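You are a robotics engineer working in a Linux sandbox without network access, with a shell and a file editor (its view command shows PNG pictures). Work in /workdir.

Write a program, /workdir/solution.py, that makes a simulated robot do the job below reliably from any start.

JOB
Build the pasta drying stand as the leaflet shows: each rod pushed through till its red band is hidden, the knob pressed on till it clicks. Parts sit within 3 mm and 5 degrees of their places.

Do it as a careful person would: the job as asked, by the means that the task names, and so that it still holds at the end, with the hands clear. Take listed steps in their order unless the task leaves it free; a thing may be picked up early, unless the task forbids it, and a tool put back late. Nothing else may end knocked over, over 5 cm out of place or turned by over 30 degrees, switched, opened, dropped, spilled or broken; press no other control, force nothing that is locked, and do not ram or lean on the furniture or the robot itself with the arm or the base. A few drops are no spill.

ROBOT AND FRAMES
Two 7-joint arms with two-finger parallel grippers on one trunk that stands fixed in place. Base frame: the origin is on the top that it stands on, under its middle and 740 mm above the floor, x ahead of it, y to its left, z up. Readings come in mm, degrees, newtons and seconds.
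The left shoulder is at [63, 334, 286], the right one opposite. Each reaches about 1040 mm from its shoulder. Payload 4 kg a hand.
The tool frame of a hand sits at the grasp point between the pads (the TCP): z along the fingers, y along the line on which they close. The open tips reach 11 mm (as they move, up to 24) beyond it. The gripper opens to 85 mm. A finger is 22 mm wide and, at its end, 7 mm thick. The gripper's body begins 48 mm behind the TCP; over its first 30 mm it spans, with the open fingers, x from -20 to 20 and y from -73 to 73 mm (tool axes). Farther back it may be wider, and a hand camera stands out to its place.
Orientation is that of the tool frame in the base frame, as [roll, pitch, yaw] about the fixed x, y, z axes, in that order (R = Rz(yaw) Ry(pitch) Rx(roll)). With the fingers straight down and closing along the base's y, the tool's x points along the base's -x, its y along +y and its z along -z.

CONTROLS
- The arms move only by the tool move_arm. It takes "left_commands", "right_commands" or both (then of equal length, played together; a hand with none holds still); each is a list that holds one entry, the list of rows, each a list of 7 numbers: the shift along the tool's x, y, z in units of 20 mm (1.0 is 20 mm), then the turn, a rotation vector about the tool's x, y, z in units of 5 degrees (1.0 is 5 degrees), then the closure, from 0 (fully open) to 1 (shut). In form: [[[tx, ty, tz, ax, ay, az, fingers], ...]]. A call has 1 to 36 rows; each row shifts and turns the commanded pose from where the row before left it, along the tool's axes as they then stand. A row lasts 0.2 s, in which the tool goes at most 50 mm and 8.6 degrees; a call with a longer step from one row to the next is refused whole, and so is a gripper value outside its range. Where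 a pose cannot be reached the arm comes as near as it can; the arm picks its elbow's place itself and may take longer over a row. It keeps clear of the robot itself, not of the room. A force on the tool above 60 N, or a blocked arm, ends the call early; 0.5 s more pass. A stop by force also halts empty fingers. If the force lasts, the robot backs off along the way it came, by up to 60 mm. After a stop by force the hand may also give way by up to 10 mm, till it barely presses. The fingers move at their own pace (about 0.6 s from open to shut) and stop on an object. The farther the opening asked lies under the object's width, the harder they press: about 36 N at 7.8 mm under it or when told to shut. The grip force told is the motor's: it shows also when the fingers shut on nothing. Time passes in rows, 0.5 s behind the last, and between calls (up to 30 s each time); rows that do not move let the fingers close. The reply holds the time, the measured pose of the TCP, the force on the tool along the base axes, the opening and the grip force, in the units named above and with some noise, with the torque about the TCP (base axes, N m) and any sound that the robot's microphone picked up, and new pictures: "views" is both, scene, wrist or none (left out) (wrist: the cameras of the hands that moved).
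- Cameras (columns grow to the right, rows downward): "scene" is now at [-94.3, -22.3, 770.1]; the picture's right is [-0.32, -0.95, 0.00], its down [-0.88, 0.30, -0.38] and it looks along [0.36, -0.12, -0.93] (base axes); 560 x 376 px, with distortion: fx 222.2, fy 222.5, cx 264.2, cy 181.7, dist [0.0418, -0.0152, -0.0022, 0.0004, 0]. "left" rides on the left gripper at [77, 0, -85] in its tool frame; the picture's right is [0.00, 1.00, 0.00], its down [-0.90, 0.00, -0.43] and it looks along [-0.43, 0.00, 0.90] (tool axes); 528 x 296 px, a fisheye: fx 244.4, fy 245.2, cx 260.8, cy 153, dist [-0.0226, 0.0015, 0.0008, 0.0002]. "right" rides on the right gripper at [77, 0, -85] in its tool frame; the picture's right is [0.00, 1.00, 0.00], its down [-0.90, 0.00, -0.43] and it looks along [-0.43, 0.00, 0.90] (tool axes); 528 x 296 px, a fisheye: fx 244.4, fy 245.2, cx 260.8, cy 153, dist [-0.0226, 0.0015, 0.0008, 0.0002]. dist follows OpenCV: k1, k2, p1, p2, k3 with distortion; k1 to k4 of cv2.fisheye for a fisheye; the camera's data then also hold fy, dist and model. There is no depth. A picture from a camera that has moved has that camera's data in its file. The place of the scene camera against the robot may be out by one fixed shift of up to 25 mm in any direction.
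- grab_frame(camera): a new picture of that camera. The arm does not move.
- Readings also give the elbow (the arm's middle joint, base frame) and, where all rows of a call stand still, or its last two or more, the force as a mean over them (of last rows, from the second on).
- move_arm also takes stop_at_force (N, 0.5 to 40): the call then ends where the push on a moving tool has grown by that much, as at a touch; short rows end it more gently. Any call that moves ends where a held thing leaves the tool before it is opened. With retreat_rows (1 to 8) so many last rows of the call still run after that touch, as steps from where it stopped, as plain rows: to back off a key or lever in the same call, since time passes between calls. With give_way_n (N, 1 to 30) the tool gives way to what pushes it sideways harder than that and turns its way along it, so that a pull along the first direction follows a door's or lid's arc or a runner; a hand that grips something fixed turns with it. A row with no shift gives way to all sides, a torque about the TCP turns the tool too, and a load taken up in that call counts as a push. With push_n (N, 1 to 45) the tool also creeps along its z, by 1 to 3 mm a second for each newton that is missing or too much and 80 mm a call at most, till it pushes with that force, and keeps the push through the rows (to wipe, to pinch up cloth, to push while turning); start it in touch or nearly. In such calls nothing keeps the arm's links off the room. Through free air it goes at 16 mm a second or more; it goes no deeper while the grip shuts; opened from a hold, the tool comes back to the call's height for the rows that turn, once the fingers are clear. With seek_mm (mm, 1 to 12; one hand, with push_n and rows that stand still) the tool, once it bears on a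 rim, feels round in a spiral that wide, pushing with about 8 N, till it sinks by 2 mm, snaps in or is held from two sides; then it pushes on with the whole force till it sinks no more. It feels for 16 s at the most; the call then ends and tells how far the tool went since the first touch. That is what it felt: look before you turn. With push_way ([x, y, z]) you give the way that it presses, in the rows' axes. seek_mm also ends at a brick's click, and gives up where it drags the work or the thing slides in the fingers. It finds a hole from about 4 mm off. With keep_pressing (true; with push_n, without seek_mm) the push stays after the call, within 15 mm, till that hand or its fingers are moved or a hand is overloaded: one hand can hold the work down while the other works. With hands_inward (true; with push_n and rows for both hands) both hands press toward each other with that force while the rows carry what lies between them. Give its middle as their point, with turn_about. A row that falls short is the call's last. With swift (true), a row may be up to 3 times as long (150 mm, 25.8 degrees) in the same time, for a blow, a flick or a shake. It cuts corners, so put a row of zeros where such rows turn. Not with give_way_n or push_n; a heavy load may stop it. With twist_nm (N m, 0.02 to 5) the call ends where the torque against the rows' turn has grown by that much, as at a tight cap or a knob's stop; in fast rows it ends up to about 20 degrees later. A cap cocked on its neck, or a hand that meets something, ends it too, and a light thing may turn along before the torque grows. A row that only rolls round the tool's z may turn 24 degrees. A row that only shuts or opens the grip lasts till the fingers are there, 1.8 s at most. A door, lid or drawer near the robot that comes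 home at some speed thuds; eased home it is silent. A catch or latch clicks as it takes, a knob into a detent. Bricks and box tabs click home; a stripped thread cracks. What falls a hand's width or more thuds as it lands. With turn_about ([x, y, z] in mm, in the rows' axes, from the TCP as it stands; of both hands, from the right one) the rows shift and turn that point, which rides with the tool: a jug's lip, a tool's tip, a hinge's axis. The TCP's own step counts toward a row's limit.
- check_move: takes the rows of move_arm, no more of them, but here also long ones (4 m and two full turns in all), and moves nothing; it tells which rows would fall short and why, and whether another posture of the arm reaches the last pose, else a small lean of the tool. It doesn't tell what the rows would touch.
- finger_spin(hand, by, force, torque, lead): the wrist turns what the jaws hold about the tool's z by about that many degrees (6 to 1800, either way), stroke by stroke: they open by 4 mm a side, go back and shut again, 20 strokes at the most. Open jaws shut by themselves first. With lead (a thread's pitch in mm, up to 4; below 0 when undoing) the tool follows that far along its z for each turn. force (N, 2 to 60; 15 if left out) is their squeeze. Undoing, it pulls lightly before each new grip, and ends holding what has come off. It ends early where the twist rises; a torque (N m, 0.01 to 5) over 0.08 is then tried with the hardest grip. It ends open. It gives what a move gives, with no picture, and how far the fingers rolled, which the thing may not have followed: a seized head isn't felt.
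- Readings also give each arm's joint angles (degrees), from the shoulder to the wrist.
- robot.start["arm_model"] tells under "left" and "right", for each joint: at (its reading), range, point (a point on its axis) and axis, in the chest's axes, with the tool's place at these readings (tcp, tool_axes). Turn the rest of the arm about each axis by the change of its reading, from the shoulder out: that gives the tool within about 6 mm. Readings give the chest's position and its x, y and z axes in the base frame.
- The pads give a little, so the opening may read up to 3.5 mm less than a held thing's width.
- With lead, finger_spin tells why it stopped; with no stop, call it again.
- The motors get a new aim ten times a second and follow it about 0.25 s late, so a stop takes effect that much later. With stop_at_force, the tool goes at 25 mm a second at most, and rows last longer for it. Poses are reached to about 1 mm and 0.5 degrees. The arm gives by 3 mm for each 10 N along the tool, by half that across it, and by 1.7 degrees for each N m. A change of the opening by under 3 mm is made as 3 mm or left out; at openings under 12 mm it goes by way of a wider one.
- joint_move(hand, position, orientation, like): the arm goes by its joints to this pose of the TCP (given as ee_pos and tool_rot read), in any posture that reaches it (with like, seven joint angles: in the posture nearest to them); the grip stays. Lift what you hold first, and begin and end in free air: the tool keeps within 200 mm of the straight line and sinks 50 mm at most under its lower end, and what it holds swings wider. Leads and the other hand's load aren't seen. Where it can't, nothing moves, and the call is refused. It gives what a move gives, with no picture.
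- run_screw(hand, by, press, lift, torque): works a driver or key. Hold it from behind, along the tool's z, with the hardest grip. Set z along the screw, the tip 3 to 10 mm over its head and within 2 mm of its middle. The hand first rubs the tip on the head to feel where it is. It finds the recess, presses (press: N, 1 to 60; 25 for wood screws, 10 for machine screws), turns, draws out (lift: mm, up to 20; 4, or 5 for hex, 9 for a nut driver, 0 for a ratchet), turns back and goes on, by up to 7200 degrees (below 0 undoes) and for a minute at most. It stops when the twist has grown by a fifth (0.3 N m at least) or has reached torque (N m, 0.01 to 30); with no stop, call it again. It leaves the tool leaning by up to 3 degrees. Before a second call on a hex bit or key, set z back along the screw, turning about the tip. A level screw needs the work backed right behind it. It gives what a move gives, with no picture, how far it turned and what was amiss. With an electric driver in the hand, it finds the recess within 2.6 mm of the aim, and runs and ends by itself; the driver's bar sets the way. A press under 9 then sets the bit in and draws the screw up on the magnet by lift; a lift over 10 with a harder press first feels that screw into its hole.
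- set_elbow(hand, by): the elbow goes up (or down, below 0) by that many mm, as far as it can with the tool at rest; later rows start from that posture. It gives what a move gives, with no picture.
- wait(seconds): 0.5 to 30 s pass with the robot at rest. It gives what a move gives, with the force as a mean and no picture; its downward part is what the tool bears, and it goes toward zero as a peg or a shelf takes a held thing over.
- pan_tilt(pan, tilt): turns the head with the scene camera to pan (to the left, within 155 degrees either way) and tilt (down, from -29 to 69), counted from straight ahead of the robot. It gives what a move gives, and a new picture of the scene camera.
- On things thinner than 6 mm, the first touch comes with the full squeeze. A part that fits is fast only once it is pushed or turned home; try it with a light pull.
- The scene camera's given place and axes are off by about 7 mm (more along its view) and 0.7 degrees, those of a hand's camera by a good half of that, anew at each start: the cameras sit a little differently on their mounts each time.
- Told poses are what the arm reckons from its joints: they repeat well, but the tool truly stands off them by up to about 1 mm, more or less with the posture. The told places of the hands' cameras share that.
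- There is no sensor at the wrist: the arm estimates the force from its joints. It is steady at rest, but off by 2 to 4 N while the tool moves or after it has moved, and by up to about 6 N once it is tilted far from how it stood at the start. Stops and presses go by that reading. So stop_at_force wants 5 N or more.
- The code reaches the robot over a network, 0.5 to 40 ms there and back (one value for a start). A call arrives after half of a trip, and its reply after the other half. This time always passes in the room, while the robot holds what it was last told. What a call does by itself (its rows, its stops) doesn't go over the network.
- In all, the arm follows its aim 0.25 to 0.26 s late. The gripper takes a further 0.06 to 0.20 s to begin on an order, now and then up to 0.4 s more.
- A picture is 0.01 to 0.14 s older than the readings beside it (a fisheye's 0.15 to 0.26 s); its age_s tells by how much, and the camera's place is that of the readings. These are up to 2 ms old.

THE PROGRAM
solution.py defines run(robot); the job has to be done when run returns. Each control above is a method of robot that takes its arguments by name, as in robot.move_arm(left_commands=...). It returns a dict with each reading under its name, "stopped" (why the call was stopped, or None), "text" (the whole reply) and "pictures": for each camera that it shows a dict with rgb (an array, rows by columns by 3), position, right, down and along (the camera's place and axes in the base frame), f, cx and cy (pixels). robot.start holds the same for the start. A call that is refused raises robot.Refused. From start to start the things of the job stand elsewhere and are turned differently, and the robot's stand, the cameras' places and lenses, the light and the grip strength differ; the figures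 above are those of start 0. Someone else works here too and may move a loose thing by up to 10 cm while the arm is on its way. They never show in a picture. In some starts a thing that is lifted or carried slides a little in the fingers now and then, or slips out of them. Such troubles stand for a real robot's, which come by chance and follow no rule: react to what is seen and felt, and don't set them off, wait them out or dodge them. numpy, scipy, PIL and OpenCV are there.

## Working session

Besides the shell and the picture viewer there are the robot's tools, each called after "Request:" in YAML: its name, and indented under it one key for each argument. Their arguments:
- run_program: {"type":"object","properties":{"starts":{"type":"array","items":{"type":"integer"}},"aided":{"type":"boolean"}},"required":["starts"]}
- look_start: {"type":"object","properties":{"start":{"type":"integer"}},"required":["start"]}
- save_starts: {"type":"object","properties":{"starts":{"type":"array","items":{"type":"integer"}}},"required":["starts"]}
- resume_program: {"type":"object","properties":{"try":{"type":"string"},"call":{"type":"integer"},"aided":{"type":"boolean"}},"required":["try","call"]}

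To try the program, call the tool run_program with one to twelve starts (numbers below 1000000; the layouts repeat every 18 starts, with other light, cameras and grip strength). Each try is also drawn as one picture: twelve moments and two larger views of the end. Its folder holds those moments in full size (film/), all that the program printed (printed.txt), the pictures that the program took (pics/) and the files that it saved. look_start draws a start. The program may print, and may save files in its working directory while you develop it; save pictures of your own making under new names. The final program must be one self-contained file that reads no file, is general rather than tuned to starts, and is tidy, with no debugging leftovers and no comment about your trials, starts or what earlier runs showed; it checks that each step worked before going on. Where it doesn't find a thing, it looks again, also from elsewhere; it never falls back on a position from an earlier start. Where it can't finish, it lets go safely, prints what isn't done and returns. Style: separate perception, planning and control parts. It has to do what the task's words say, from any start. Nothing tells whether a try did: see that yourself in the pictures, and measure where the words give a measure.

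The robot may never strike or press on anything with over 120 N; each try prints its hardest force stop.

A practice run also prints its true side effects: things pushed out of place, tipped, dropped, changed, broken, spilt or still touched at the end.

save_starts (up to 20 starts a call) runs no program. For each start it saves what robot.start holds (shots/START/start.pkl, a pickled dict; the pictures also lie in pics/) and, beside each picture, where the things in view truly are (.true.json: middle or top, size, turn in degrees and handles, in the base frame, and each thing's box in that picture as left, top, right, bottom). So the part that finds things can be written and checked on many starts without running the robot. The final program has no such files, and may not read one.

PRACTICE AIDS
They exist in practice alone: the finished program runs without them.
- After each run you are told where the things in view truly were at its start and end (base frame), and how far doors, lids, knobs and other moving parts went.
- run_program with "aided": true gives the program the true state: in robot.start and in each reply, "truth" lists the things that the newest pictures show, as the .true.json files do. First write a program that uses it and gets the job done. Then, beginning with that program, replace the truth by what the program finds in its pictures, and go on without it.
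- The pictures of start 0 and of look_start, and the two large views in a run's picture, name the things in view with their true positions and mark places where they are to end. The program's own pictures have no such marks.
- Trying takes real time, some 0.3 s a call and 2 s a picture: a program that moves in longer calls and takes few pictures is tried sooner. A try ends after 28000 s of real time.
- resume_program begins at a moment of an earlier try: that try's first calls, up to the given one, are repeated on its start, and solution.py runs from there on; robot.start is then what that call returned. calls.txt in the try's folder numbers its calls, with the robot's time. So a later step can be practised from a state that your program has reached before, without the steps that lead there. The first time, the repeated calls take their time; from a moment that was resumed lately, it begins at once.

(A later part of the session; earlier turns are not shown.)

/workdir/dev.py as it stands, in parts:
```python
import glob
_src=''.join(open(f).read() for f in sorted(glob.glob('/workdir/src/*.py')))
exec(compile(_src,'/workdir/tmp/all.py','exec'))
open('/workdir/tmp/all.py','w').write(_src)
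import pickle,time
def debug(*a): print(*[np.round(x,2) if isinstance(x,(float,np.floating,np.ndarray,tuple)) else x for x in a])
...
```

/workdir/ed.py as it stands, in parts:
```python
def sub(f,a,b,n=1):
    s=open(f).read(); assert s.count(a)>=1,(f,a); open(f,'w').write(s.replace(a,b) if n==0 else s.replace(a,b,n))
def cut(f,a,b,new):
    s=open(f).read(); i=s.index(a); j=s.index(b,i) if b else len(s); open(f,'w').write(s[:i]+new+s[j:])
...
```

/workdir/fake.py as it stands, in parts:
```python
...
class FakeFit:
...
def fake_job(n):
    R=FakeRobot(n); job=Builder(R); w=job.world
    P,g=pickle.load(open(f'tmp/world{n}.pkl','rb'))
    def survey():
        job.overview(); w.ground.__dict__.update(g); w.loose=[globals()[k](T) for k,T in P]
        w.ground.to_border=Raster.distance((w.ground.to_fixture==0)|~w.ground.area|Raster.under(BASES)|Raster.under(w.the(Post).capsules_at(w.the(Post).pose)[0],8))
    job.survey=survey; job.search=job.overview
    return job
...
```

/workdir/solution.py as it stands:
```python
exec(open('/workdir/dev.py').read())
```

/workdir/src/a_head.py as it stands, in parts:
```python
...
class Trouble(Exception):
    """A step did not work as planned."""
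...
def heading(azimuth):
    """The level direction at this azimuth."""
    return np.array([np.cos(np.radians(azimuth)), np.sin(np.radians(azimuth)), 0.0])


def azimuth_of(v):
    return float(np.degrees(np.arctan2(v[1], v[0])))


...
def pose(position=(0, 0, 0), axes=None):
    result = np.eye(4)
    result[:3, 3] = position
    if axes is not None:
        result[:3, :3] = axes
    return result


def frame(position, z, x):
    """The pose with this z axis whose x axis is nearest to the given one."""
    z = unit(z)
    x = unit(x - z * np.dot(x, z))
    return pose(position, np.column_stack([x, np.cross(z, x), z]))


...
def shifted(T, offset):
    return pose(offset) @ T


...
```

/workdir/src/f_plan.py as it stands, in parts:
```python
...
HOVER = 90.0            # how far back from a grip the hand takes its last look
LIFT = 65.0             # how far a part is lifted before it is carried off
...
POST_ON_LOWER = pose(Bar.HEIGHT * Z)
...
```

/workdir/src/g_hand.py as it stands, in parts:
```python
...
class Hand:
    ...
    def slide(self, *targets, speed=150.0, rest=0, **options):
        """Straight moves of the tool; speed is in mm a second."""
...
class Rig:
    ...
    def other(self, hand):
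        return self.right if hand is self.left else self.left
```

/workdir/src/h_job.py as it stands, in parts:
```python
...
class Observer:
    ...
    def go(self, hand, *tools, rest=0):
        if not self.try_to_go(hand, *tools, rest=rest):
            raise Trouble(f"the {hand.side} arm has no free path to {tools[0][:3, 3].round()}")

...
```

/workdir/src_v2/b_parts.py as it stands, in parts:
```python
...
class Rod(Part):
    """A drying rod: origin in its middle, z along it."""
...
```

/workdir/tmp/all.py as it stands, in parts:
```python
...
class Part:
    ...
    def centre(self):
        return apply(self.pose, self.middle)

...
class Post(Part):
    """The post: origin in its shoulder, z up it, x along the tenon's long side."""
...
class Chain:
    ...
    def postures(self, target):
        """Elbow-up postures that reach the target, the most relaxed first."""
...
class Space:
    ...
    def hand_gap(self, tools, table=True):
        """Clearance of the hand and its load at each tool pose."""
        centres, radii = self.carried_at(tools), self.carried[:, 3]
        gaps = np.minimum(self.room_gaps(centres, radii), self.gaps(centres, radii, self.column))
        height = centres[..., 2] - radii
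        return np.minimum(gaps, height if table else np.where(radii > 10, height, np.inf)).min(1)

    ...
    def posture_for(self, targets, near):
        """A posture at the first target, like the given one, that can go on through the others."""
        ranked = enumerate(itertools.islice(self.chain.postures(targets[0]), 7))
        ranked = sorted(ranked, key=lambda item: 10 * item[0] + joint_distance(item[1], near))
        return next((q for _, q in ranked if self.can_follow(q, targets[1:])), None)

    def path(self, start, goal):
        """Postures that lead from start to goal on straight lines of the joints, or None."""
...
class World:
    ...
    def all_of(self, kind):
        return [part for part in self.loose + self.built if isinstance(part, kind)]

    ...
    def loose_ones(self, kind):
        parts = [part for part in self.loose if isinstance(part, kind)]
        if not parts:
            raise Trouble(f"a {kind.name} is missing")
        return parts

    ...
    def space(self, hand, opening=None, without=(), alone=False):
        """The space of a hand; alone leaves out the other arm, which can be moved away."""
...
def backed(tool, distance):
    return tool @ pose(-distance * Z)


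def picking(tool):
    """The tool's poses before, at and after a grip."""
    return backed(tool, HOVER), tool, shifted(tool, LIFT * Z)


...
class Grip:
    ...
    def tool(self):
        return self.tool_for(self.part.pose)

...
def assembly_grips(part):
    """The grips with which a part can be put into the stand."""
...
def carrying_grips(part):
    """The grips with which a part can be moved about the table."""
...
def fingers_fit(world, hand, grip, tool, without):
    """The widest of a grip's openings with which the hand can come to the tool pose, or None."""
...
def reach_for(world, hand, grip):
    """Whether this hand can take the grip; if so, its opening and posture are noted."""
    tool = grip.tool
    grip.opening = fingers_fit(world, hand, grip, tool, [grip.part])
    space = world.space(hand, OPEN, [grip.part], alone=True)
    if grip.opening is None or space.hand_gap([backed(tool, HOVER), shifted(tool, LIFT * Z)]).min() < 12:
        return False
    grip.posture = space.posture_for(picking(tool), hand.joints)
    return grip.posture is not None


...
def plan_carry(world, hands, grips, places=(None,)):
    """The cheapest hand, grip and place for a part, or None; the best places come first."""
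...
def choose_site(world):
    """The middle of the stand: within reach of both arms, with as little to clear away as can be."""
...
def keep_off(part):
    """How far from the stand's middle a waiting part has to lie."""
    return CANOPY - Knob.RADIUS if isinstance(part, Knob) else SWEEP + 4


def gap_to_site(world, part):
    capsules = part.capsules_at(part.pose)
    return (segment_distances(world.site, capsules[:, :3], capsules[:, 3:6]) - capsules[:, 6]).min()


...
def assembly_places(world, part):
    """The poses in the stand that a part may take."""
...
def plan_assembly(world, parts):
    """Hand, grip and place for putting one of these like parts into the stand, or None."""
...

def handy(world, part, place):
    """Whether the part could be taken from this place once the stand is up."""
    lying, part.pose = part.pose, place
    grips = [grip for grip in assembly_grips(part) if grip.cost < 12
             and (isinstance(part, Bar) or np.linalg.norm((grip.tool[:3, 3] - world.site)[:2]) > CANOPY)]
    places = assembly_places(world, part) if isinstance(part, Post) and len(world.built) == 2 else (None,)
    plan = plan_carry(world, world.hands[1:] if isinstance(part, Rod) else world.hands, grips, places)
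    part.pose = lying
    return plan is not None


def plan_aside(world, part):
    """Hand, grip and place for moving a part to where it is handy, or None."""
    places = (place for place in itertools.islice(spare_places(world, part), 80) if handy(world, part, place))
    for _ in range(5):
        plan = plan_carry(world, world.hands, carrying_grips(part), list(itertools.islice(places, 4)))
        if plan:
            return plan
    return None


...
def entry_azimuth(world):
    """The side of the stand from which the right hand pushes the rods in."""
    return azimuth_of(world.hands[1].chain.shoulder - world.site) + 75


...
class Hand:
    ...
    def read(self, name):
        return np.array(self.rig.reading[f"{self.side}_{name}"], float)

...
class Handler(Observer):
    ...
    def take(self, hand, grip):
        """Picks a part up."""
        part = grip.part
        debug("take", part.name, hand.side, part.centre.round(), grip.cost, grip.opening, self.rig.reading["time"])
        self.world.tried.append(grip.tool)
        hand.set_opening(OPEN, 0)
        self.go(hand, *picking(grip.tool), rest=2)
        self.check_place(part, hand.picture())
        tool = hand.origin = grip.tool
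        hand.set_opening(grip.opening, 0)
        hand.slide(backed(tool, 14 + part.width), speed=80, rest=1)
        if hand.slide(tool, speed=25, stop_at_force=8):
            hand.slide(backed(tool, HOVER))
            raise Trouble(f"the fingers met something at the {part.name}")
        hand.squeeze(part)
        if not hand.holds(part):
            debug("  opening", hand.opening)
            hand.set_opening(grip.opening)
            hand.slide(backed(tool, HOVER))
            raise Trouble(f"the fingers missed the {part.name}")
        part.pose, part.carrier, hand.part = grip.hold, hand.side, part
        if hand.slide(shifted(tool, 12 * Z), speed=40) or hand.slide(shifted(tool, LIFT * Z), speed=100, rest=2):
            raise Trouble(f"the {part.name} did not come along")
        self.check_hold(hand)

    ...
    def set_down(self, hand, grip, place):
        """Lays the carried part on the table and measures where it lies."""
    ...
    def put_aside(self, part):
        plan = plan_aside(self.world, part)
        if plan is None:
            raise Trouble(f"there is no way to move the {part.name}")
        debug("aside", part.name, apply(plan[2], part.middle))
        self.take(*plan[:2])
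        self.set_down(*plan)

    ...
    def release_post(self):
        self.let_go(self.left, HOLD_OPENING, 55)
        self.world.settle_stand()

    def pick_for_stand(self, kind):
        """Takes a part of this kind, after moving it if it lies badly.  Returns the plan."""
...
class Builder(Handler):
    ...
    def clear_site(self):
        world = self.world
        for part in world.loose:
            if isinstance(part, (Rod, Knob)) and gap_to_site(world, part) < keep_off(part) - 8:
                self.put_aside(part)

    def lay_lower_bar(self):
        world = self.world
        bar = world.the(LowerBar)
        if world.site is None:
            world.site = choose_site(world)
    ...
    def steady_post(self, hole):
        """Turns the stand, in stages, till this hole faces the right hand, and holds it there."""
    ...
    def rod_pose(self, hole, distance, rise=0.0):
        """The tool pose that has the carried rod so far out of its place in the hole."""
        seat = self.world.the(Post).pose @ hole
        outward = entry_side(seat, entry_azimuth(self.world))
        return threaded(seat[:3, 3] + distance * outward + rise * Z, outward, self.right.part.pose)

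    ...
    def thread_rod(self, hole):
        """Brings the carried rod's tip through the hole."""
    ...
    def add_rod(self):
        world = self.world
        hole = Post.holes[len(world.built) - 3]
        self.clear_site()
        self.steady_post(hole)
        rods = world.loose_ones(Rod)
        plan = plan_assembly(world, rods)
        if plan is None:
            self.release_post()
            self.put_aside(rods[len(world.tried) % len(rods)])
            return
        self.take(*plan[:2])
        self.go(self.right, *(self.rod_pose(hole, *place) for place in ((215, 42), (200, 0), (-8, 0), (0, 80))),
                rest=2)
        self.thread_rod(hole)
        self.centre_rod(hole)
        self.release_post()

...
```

```bash
cd /workdir && cat ed.py t9.py && sed -n 1,200p fake.py | head -150
```

```text
def sub(f,a,b,n=1):
    s=open(f).read(); assert s.count(a)>=1,(f,a); open(f,'w').write(s.replace(a,b) if n==0 else s.replace(a,b,n))
def cut(f,a,b,new):
    s=open(f).read(); i=s.index(a); j=s.index(b,i) if b else len(s); open(f,'w').write(s[:i]+new+s[j:])
A='src/a_head.py'; B='src/b_parts.py'; V='src/c1_view.py'; F='src/c2_fit.py'; D='src/c3_find.py'
K='src/d_kin.py'; S='src/e_space.py'; H='src/g_hand.py'; P='src/f_plan.py'; J='src/h_job.py'
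exec(open('fake.py').read().split("if __name__")[0])
_path=Space.path
def path(s,a,b):
    _t=time.time()
    r=_path(s,a,b)
    if r and time.time()-_t>3: print("   slow",len(r),round(time.time()-_t))
    if r is None:
        print('   NOPATH',a.round(),b.round(),s.gap([a,b]).round(),s.hand_gap(s.chain.forward(np.array([a,b]))[0]).round(),s.chain.forward(np.array([a,b]))[0][:,:3,3].round().tolist())
        _c[0]+=1; pickle.dump((s,a,b),open(f'tmp/nopath_{n}_{_c[0]}.pkl','wb'))
    return r
Space.path=path; _c=[0]
_pf=Space.posture_for
for n in [int(a) for a in sys.argv[1:]]:
    job=fake_job(n); t0=time.time(); print('LAYOUT',n); _d=debug; debug=lambda *a:None; job.build(); job.finish(); R=job.rig.robot
    print('  time',round(R.t),'calls',R.calls,'pics',R.pics,'swings',R.swings,'cpu',round(time.time()-t0))
# kinematic stand-in for the robot: tests planning and control flow, with perfect perception
src=open('/workdir/dev.py').read(); exec(src)
VERB=False
class Refused(Exception): pass
class FakeRobot:
    Refused=Refused
    def __init__(s,n):
        s.start=pickle.load(open(f'shots/{n}/start.pkl','rb')); s.r={k:v for k,v in s.start.items() if k!='pictures'}
        s.ch={k:Chain(s.start,k) for k in ('left','right')}; s.q={k:np.array(s.start[k+'_joint angles'],float) for k in s.ch}
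        s.T={k:s.ch[k].forward(s.q[k])[0] for k in s.ch}; s.w={k:85. for k in s.ch}; s.t=0; s.calls=0; s.pics=0; s.swings=0; s.job=None; s.low=[]
        s.start=s.reply()
    def reply(s,stopped=None):
        r=dict(s.r); s.calls+=1
        for k in s.ch:
            r[k+'_ee_pos']=s.T[k][:3,3]; r[k+'_tool_rot']=roll_pitch_yaw(s.T[k][:3,:3]); r[k+'_joint angles']=s.q[k]; r[k+'_gripper_width']=s.w[k]
        r['stopped']=stopped; r['text']=''; r['time']=round(s.t,1); return r
    def move_arm(s,**k):
        side='left' if 'left_commands' in k else 'right'; stopped=None
        for row in k[side+'_commands'][0]:
            assert np.linalg.norm(row[:3])<=2.5 and np.linalg.norm(row[3:6])<=1.72,row
            T=s.T[side]@pose(np.array(row[:3])*20,rotation(np.array(row[3:6])*5)); q=s.ch[side].follow(s.q[side],T)
            if q is None or s.ch[side].room(q)<0: stopped='short'; break
            s.T[side],s.q[side]=T,q; s.t+=0.2; s.w[side]=85*(1-row[6])
        s.t+=0.5; r=s.reply(stopped)
        if k.get('stop_at_force',0)>20: r['text']='heard: snap'
        return r
    def joint_move(s,hand,position,orientation,like):
        T=pose(position,Rotation.from_euler('xyz',orientation,degrees=True).as_matrix()); q=s.ch[hand].follow(np.array(like),T)
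        s.t+=np.abs(q-s.q[hand]).max()/20+0.5; s.T[hand],s.q[hand]=T,q; s.swings+=1; return s.reply()
class FakeFit:
    def __init__(s,slack,views,*a,**k): s.parts=list(slack); s.support={p:np.full((5,2),20.) for p in slack}
    def share(s,*a): return 0.9
def fake_picture(h):
    h.rig.robot.pics+=1; return types.SimpleNamespace(eye=(h.pose@CAMERA)[:3,3],tools={x.side:x.pose for x in h.rig.hands},camera=h.camera)
Fit=FakeFit; Hand.picture=fake_picture; Hand.holds=lambda s,p: True
try_pivots=lambda *a:None; band_showing=lambda *a:None; best_views=lambda v,*a:v
def _sq(s,p): s.set_opening(p.width,4)
Hand.squeeze=_sq
debug_step=lambda j:None
def debug_trouble(j):
    if VERB: traceback.print_exc()
_debug=debug
def debug(*a):
    if VERB or a[0] in ('site','aside') or a[0]=='take' and (a[1]!='rod' or a[4]>8): _debug('  ',*a)
def fake_job(n):
    R=FakeRobot(n); job=Builder(R); w=job.world
    P,g=pickle.load(open(f'tmp/world{n}.pkl','rb'))
    def survey():
        job.overview(); w.ground.__dict__.update(g); w.loose=[globals()[k](T) for k,T in P]
        w.ground.to_border=Raster.distance((w.ground.to_fixture==0)|~w.ground.area|Raster.under(BASES)|Raster.under(w.the(Post).capsules_at(w.the(Post).pose)[0],8))
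    job.survey=survey; job.search=job.overview
    return job
if __name__=='__main__':
  VERB='-v' in sys.argv
  for n in [int(a) for a in sys.argv[1:] if a!='-v']:
    job=fake_job(n); t0=time.time(); print('LAYOUT',n); job.build(); job.finish(); R=job.rig.robot
    print('  time',round(R.t),'calls',R.calls,'pics',R.pics,'swings',R.swings,'cpu',round(time.time()-t0))
```

```bash
cd /workdir && cat > mk.py <<'EOF'
"""python3 mk.py final|dev : writes solution.py"""
import sys,glob,re,ast
src=''.join(open(f).read() for f in sorted(glob.glob('/workdir/src/*.py')))
out=[l for l in src.split('\n') if not re.match(r'\s*(debug(_\w+)?\(|self\.views = )',l) and not l.endswith('# dev')]
text=re.sub(r'\n{4,}','\n\n\n','\n'.join(out))
text=re.sub(r'([^\n])\n\n(# =====)',r'\1\n\n\n\2',text).replace('"""\n\n\nimport','"""\nimport')
ast.parse(text); assert 'debug' not in text
open('/workdir/tmp/final.py','w').write(text)
if sys.argv[1]=='final': open('/workdir/solution.py','w').write(text)
elif sys.argv[1]=='dev':
    import time
    # frozen copy, so that the sources may be edited while a batch runs
    d=open('/workdir/dev.py').read().replace("''.join(open(f).read() for f in sorted(glob.glob('/workdir/src/*.py')))",repr(src)).replace("open('/workdir/tmp/all.py','w').write(_src)","")
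    open('/workdir/solution.py','w').write(d); open('/workdir/tmp/all.py','w').write(src)
print(len(text.split('\n')),'lines; long:',[i+1 for i,l in enumerate(text.split('\n')) if len(l)>112])
EOF
python3 mk.py none; export OMP_NUM_THREADS=1; (python3 -u t9.py 9 > tmp/l9.txt 2>&1 &) ; python3 -u fake.py 14 | tail -20; sleep 60; cat tmp/l9.txt
```

```text
2528 lines; long: [1455, 1847, 2087, 2131, 2281]
   take post left [217. 162.  27.] 3.0 62 104.0
   take rod right [264. -18.   6.] 11.39 36 171.5
   take rod right [ 226. -424.   19.] 13.61 22 222.0
   take rod right [ 226. -453.   20.] 15.34 36 265.3
   take rod right [ 226. -511.   19.] 18.81 22 310.0
   take rod right [ 227. -540.   19.] 20.55 22 354.1
   take rod right [ 227. -568.   19.] 22.22 22 398.6
   take rod right [ 227. -597.   20.] 23.95 22 442.9
   take rod right [ 227. -626.   20.] 25.68 36 487.2
   take rod right [ 112. -761.    7.] 34.42 36 531.3
At step 13: there is no way to move the knob.
At step 13: there is no way to move the knob.
At step 13: there is no way to move the knob.
At step 13: there is no way to move the knob.
At step 13: there is no way to move the knob.
At step 13: there is no way to move the knob.
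At step 13: there is no way to move the knob.
At step 13: there is no way to move the knob.
Not done: knob: 1 of 1 not fitted; the knob has not clicked.
  time 801 calls 341 pics 186 swings 31 cpu 60
LAYOUT 9
Not done: rod: 1 of 9 not fitted; knob: 1 of 1 not fitted; the knob has not clicked.
  time 981 calls 443 pics 183 swings 18 cpu 36
```

```bash
cd /workdir && cat > tmp/e1.py <<'EOF'
from ed import *
cut(J,"        self.steady_post(hole)\n        rods = world.loose_ones(Rod)","        self.thread_rod(hole)",'''        self.steady_post(hole)
        if plan_assembly(world, world.loose_ones(Rod)) is None:
            self.release_post()
        self.pick_for_stand(Rod)
        self.go(self.right, *(self.rod_pose(hole, *place) for place in ((215, 42), (200, 0), (-8, 0), (0, 80))),
                rest=2)
        if not self.left.steadying:
            self.steady_post(hole)
''')
cut(P,"def handy(","def plan_aside",'''def stand_to_come(world):
    """The post and its fan of rods, as they will stand at the end."""
    last = azimuth_of(Post.holes[-1][:3, 2])
    post = Post(frame(world.site, Z, heading(entry_azimuth(world) - last)) @ POST_ON_LOWER)
    return [post, *(Rod(post.pose @ hole) for hole in Post.holes)]


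def handy(world, part, place):
    """Whether the part can be taken from this place when its turn comes."""
    later, part = copy.copy(world), copy.copy(part)
    later.loose = [other for other in world.loose if other.pose is not part.pose] + [part]
    part.pose = place
    if isinstance(part, (Rod, Knob)):
        later.built = world.built[:2] + stand_to_come(world)
    grips = [grip for grip in assembly_grips(part) if grip.cost < 14]
    places = assembly_places(world, part) if isinstance(part, Post) and len(world.built) == 2 else (None,)
    return plan_carry(later, world.hands[1:] if isinstance(part, Rod) else world.hands, grips, places) is not None


''')
sub(J,'''            if isinstance(part, (Rod, Knob)) and gap_to_site(world, part) < keep_off(part) - 8:
                self.put_aside(part)
''','''            if isinstance(part, (Rod, Knob)) and gap_to_site(world, part) < keep_off(part) - 8:
                self.put_aside(part)
        for knob in world.all_of(Knob):
            if not handy(world, knob, knob.pose) and (plan := plan_aside(world, knob)):
                self.take(*plan[:2])
                self.set_down(*plan)
''')
EOF
PYTHONPATH=. python3 tmp/e1.py; export OMP_NUM_THREADS=1; (python3 -u fake.py 9 4 17 > tmp/l9.txt 2>&1 &) ; python3 -u fake.py 14 13 10| grep -v "take rod"; sleep 20; grep -v "take rod" tmp/l9.txt
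```

```text
LAYOUT 14
   site [ 282. -192.    0.]
   aside rod [168. -54.   6.]
   take lower foot bar left [ 183. -241.   15.] 0.0 74 41.7
   take upper foot bar right [272.  92.  15.] 0.0 60 69.3
   take post left [217. 162.  27.] 3.0 62 103.7
At step 13: there is no way to move the knob.
At step 13: there is no way to move the knob.
At step 13: there is no way to move the knob.
At step 13: there is no way to move the knob.
At step 13: there is no way to move the knob.
At step 13: there is no way to move the knob.
At step 13: there is no way to move the knob.
At step 13: there is no way to move the knob.
Not done: knob: 1 of 1 not fitted; the knob has not clicked.
  time 801 calls 341 pics 186 swings 31 cpu 112
LAYOUT 13
   site [294.  18.   0.]
   take lower foot bar right [178.  75.  15.] 0.0 74 18.4
   take upper foot bar left [407. 106.  15.] 0.0 74 42.9
   take post left [269. 411.  27.] 3.0 62 72.8
   take knob left [348. 481.  18.] 1.5 60 523.7
  HEARD heard: snap 572.0
The stand is built.
  time 585 calls 278 pics 146 swings 0 cpu 17
LAYOUT 10
   site [279. -90.   0.]
   aside knob [360. 246.  17.]
   take knob right [319. -64.  17.] 1.5 60 18.4
   aside rod [ 264. -750.    6.]
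   take lower foot bar left [ 360. -248.   15.] 0.0 74 79.7
   take upper foot bar right [181.  79.  15.] 0.0 74 104.6
   take post left [218. 162.  27.] 3.0 62 141.9
   aside rod [ 276. -318.    6.]
At step 12: the left arm has no free path to [ 239. -293.   90.].
   aside rod [ 276. -318.    6.]
   take knob left [360. 246.  17.] 1.6 60 730.0
  HEARD heard: snap 779.9
The stand is built.
  time 796 calls 366 pics 170 swings 19 cpu 38
LAYOUT 9
   site [294. -21.   0.]
   aside knob [408. 210.  17.]
   take knob left [279. 198.  18.] 1.5 60 27.7
   aside rod [228. 150.   6.]
   take lower foot bar left [232.  38.  15.] 2.0 74 71.5
   take upper foot bar right [314. 289.  15.] 0.0 74 98.0
   take post left [270. 410.  28.] 3.0 62 129.9
   take knob left [408. 210.  17.] 1.5 60 625.4
  HEARD heard: snap 660.8
The stand is built.
  time 674 calls 318 pics 156 swings 10 cpu 25
LAYOUT 4
   site [282. -90.   0.]
   aside rod [ 192. -798.    6.]
   take lower foot bar left [ 180. -238.   15.] 0.0 74 41.1
   take upper foot bar right [194.  30.  15.] 0.0 66 70.3
   take post left [218. 162.  27.] 3.0 62 103.5
   take knob left [   7. -171.   16.] 1.5 60 585.6
  HEARD heard: snap 629.2
The stand is built.
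  time 645 calls 306 pics 150 swings 19 cpu 27
LAYOUT 17
   site [240. -24.   0.]
   aside rod [ 300. -282.    6.]
   aside upper foot bar [264. 258.  15.]
   take upper foot bar right [347. -45.  15.] 0.0 74 38.7
   take lower foot bar left [ 187. -203.   15.] 0.0 74 66.3
   take upper foot bar right [264. 258.  15.] 0.0 74 96.5
   take post left [218. 161.  27.] 3.0 62 129.4
   take knob left [  97. -217.   17.] 1.68 60 608.9
  HEARD heard: snap 656.7
The stand is built.
  time 673 calls 320 pics 154 swings 19 cpu 25
```

```bash
cd /workdir && cat > tmp/d14.py <<'EOF'
exec(open('fake.py').read().split("if __name__")[0])
job=fake_job(14); job.survey(); w=job.world; w.site=choose_site(w); k=w.the(Knob)
print(k.pose.round(2), [(p.name,p.centre.round()) for p in w.loose])
for g in sorted(carrying_grips(k),key=lambda g:g.cost)[:400:8]:
    for h in w.hands:
        if not g.possible: continue
        q=next(h.chain.postures(g.tool),None)
        sp=w.space(h,OPEN,[k],alone=True)
        print(h.side,round(g.cost,1),g.tool[:3,2].round(2),g.tool[:3,0].round(2),'q',q is not None,'fit',fingers_fit(w,h,g,g.tool,[k]),sp.hand_gap([backed(g.tool,HOVER),shifted(g.tool,LIFT*Z)]).round(), sp.posture_for(picking(g.tool),h.joints) is not None)
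EOF
python3 tmp/d14.py | head -70
```

```text
[[ -0.06   0.75   0.65  97.08]
 [ -0.04  -0.66   0.75 -41.23]
 [  1.     0.01   0.07  17.08]
 [  0.     0.     0.     1.  ]] [('upper foot bar', array([272.,  92.,  15.])), ('lower foot bar', array([ 183., -241.,   15.])), ('post', array([217., 162.,  27.])), ('knob', array([ 97., -41.,  17.])), ('rod', array([ 227., -540.,   19.])), ('rod', array([ 226., -424.,   19.])), ('rod', array([ 226., -453.,   20.])), ('rod', array([ 226., -511.,   19.])), ('rod', array([ 227., -568.,   19.])), ('rod', array([ 227., -597.,   20.])), ('rod', array([ 338., -192.,    6.])), ('rod', array([ 227., -626.,   20.])), ('rod', array([ 112., -761.,    7.]))]
left 1.5 [-0.11 -0.13 -0.98] [ 0.65  0.74 -0.17] q True fit None [-16. -28.] True
right 1.5 [-0.11 -0.13 -0.98] [ 0.65  0.74 -0.17] q True fit None [-16. -28.] True
left 6.1 [-0.01 -0.47 -0.88] [ 0.01  0.88 -0.47] q False fit None [-32. -24.] False
right 6.1 [-0.01 -0.47 -0.88] [ 0.01  0.88 -0.47] q True fit None [-32. -24.] True
left 8.6 [-0.01 -0.34 -0.94] [-0.02 -0.94  0.34] q True fit None [-32. -18.] False
right 8.6 [-0.01 -0.34 -0.94] [-0.02 -0.94  0.34] q True fit None [-32. -18.] True
left 11.1 [-0.01 -0.47 -0.88] [-0.01 -0.88  0.47] q False fit None [-32. -24.] False
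right 11.1 [-0.01 -0.47 -0.88] [-0.01 -0.88  0.47] q True fit None [-32. -24.] True
left 12.7 [-0.2   0.17 -0.96] [ 0.97  0.19 -0.17] q True fit 60 [22. -0.] True
right 12.7 [-0.2   0.17 -0.96] [ 0.97  0.19 -0.17] q True fit 60 [22. -0.] True
left 13.2 [-0.31 -0.25 -0.92] [ 0.94  0.08 -0.33] q True fit 60 [33.  6.] True
right 13.2 [-0.31 -0.25 -0.92] [ 0.94  0.08 -0.33] q True fit 60 [33.  6.] True
left 15.1 [-0.21  0.   -0.98] [0.02 1.   0.  ] q True fit None [ 6. -5.] True
right 15.1 [-0.21  0.   -0.98] [0.02 1.   0.  ] q True fit None [ 6. -5.] True
left 17.1 [ 0.14  0.16 -0.98] [-0.64 -0.74 -0.21] q True fit None [-17. -28.] True
right 17.1 [ 0.14  0.16 -0.98] [-0.64 -0.74 -0.21] q False fit None [-17. -28.] False
left 18.2 [-0.37  0.14 -0.92] [-0.92 -0.22  0.33] q True fit 60 [36.  1.] True
right 18.2 [-0.37  0.14 -0.92] [-0.92 -0.22  0.33] q True fit 60 [36.  1.] True
left 19.4 [ 0.21  0.2  -0.96] [-0.03  0.98  0.2 ] q True fit None [13. -1.] True
right 19.4 [ 0.21  0.2  -0.96] [-0.03  0.98  0.2 ] q False fit None [13. -1.] False
left 20.1 [-0.03  0.21 -0.98] [-0.99 -0.16  0.  ] q True fit None [ 7. -1.] True
right 20.1 [-0.03  0.21 -0.98] [-0.99 -0.16  0.  ] q False fit None [ 7. -1.] False
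left 20.9 [-0.43 -0.26 -0.86] [-0.89 -0.04  0.46] q True fit None [46.  8.] True
right 20.9 [-0.43 -0.26 -0.86] [-0.89 -0.04  0.46] q True fit None [46.  8.] True
```

Request:
look_start:
  start: 14

```text
time: 0.0
left_ee_pos: [536.5, -86.9, 270.2]
left_tool_rot: [-180.0, 0.0, -180.0]
left_ft_force: [0.0, 0.0, 0.0]
left_torque: [0.0, 0.0, 0.0]
left_gripper_width: 85.1
left_gripper_force: 0.1
left_joint angles: [36.4, 50.4, -16.0, 36.5, 12.3, 94.1, 134.1]
left_elbow: [322.9, 143.0, 556.2]
right_ee_pos: [419.8, -627.6, 269.9]
right_tool_rot: [-180.0, 0.0, -180.0]
right_ft_force: [0.0, 0.0, 0.0]
right_torque: [0.0, 0.0, 0.0]
right_gripper_width: 85.1
right_gripper_force: 0.0
right_joint angles: [-32.2, 23.3, 11.3, 84.2, -4.6, 73.0, -136.1]
right_elbow: [199.0, -423.9, 672.1]
chest position: [-0.0, -0.1, 285.7]
chest axes: [[1.0, 0.0, 0.0], [0.0, 1.0, 0.0], [0.0, 0.0, 1.0]]
head pan, tilt: [-36.4, 66.0]
pictures: runs/024_start14/pics/000_scene.png, runs/024_start14/pics/000_right.png, runs/024_start14/pics/000_left.png
```

View /workdir/runs/024_start14/pics/000_scene.png

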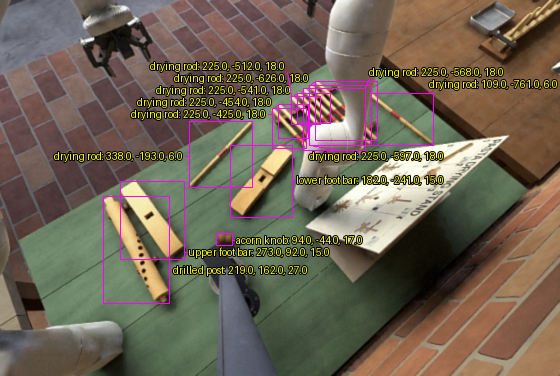

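```bash
cd /workdir && cat > tmp/e1.py <<'EOF'
from ed import *
sub(P,'''    return backed(tool, HOVER), tool, shifted(tool, LIFT * Z)
''','''    raised = shifted(tool, 30 * Z)
    return backed(tool, HOVER), tool, raised, backed(raised, LIFT - 30)
''')
sub(P,'''    if grip.opening is None or space.hand_gap([backed(tool, HOVER), shifted(tool, LIFT * Z)]).min() < 12:
        return False
    grip.posture = space.posture_for(picking(tool), hand.joints)
''','''    path = picking(tool)
    if grip.opening is None or space.hand_gap([path[0], path[-1]]).min() < 10:
        return False
    grip.posture = space.posture_for(path, hand.joints)
''')
sub(J,"or hand.slide(shifted(tool, LIFT * Z), speed=100, rest=2):\n            raise Trouble(f\"the {part.name} did not","or hand.slide(*picking(tool)[2:], speed=100, rest=2):\n            raise Trouble(f\"the {part.name} did not")
EOF
PYTHONPATH=. python3 tmp/e1.py; export OMP_NUM_THREADS=1; python3 -u fake.py 14 | grep -v "take rod"; python3 mk.py dev
```

```text
LAYOUT 14
   site [ 282. -192.    0.]
   aside rod [168. -54.   6.]
   take knob left [ 97. -41.  17.] 3.56 60 41.7
   take lower foot bar left [ 183. -241.   15.] 0.0 74 65.8
   take upper foot bar right [272.  92.  15.] 0.0 60 90.3
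   take post left [217. 162.  27.] 3.0 62 123.2
   take knob right [288. 246.  17.] 1.5 60 587.9
  HEARD heard: snap 632.8
The stand is built.
  time 649 calls 305 pics 153 swings 7 cpu 20
2540 lines; long: [1456, 1638, 1857, 2141, 2295]
```

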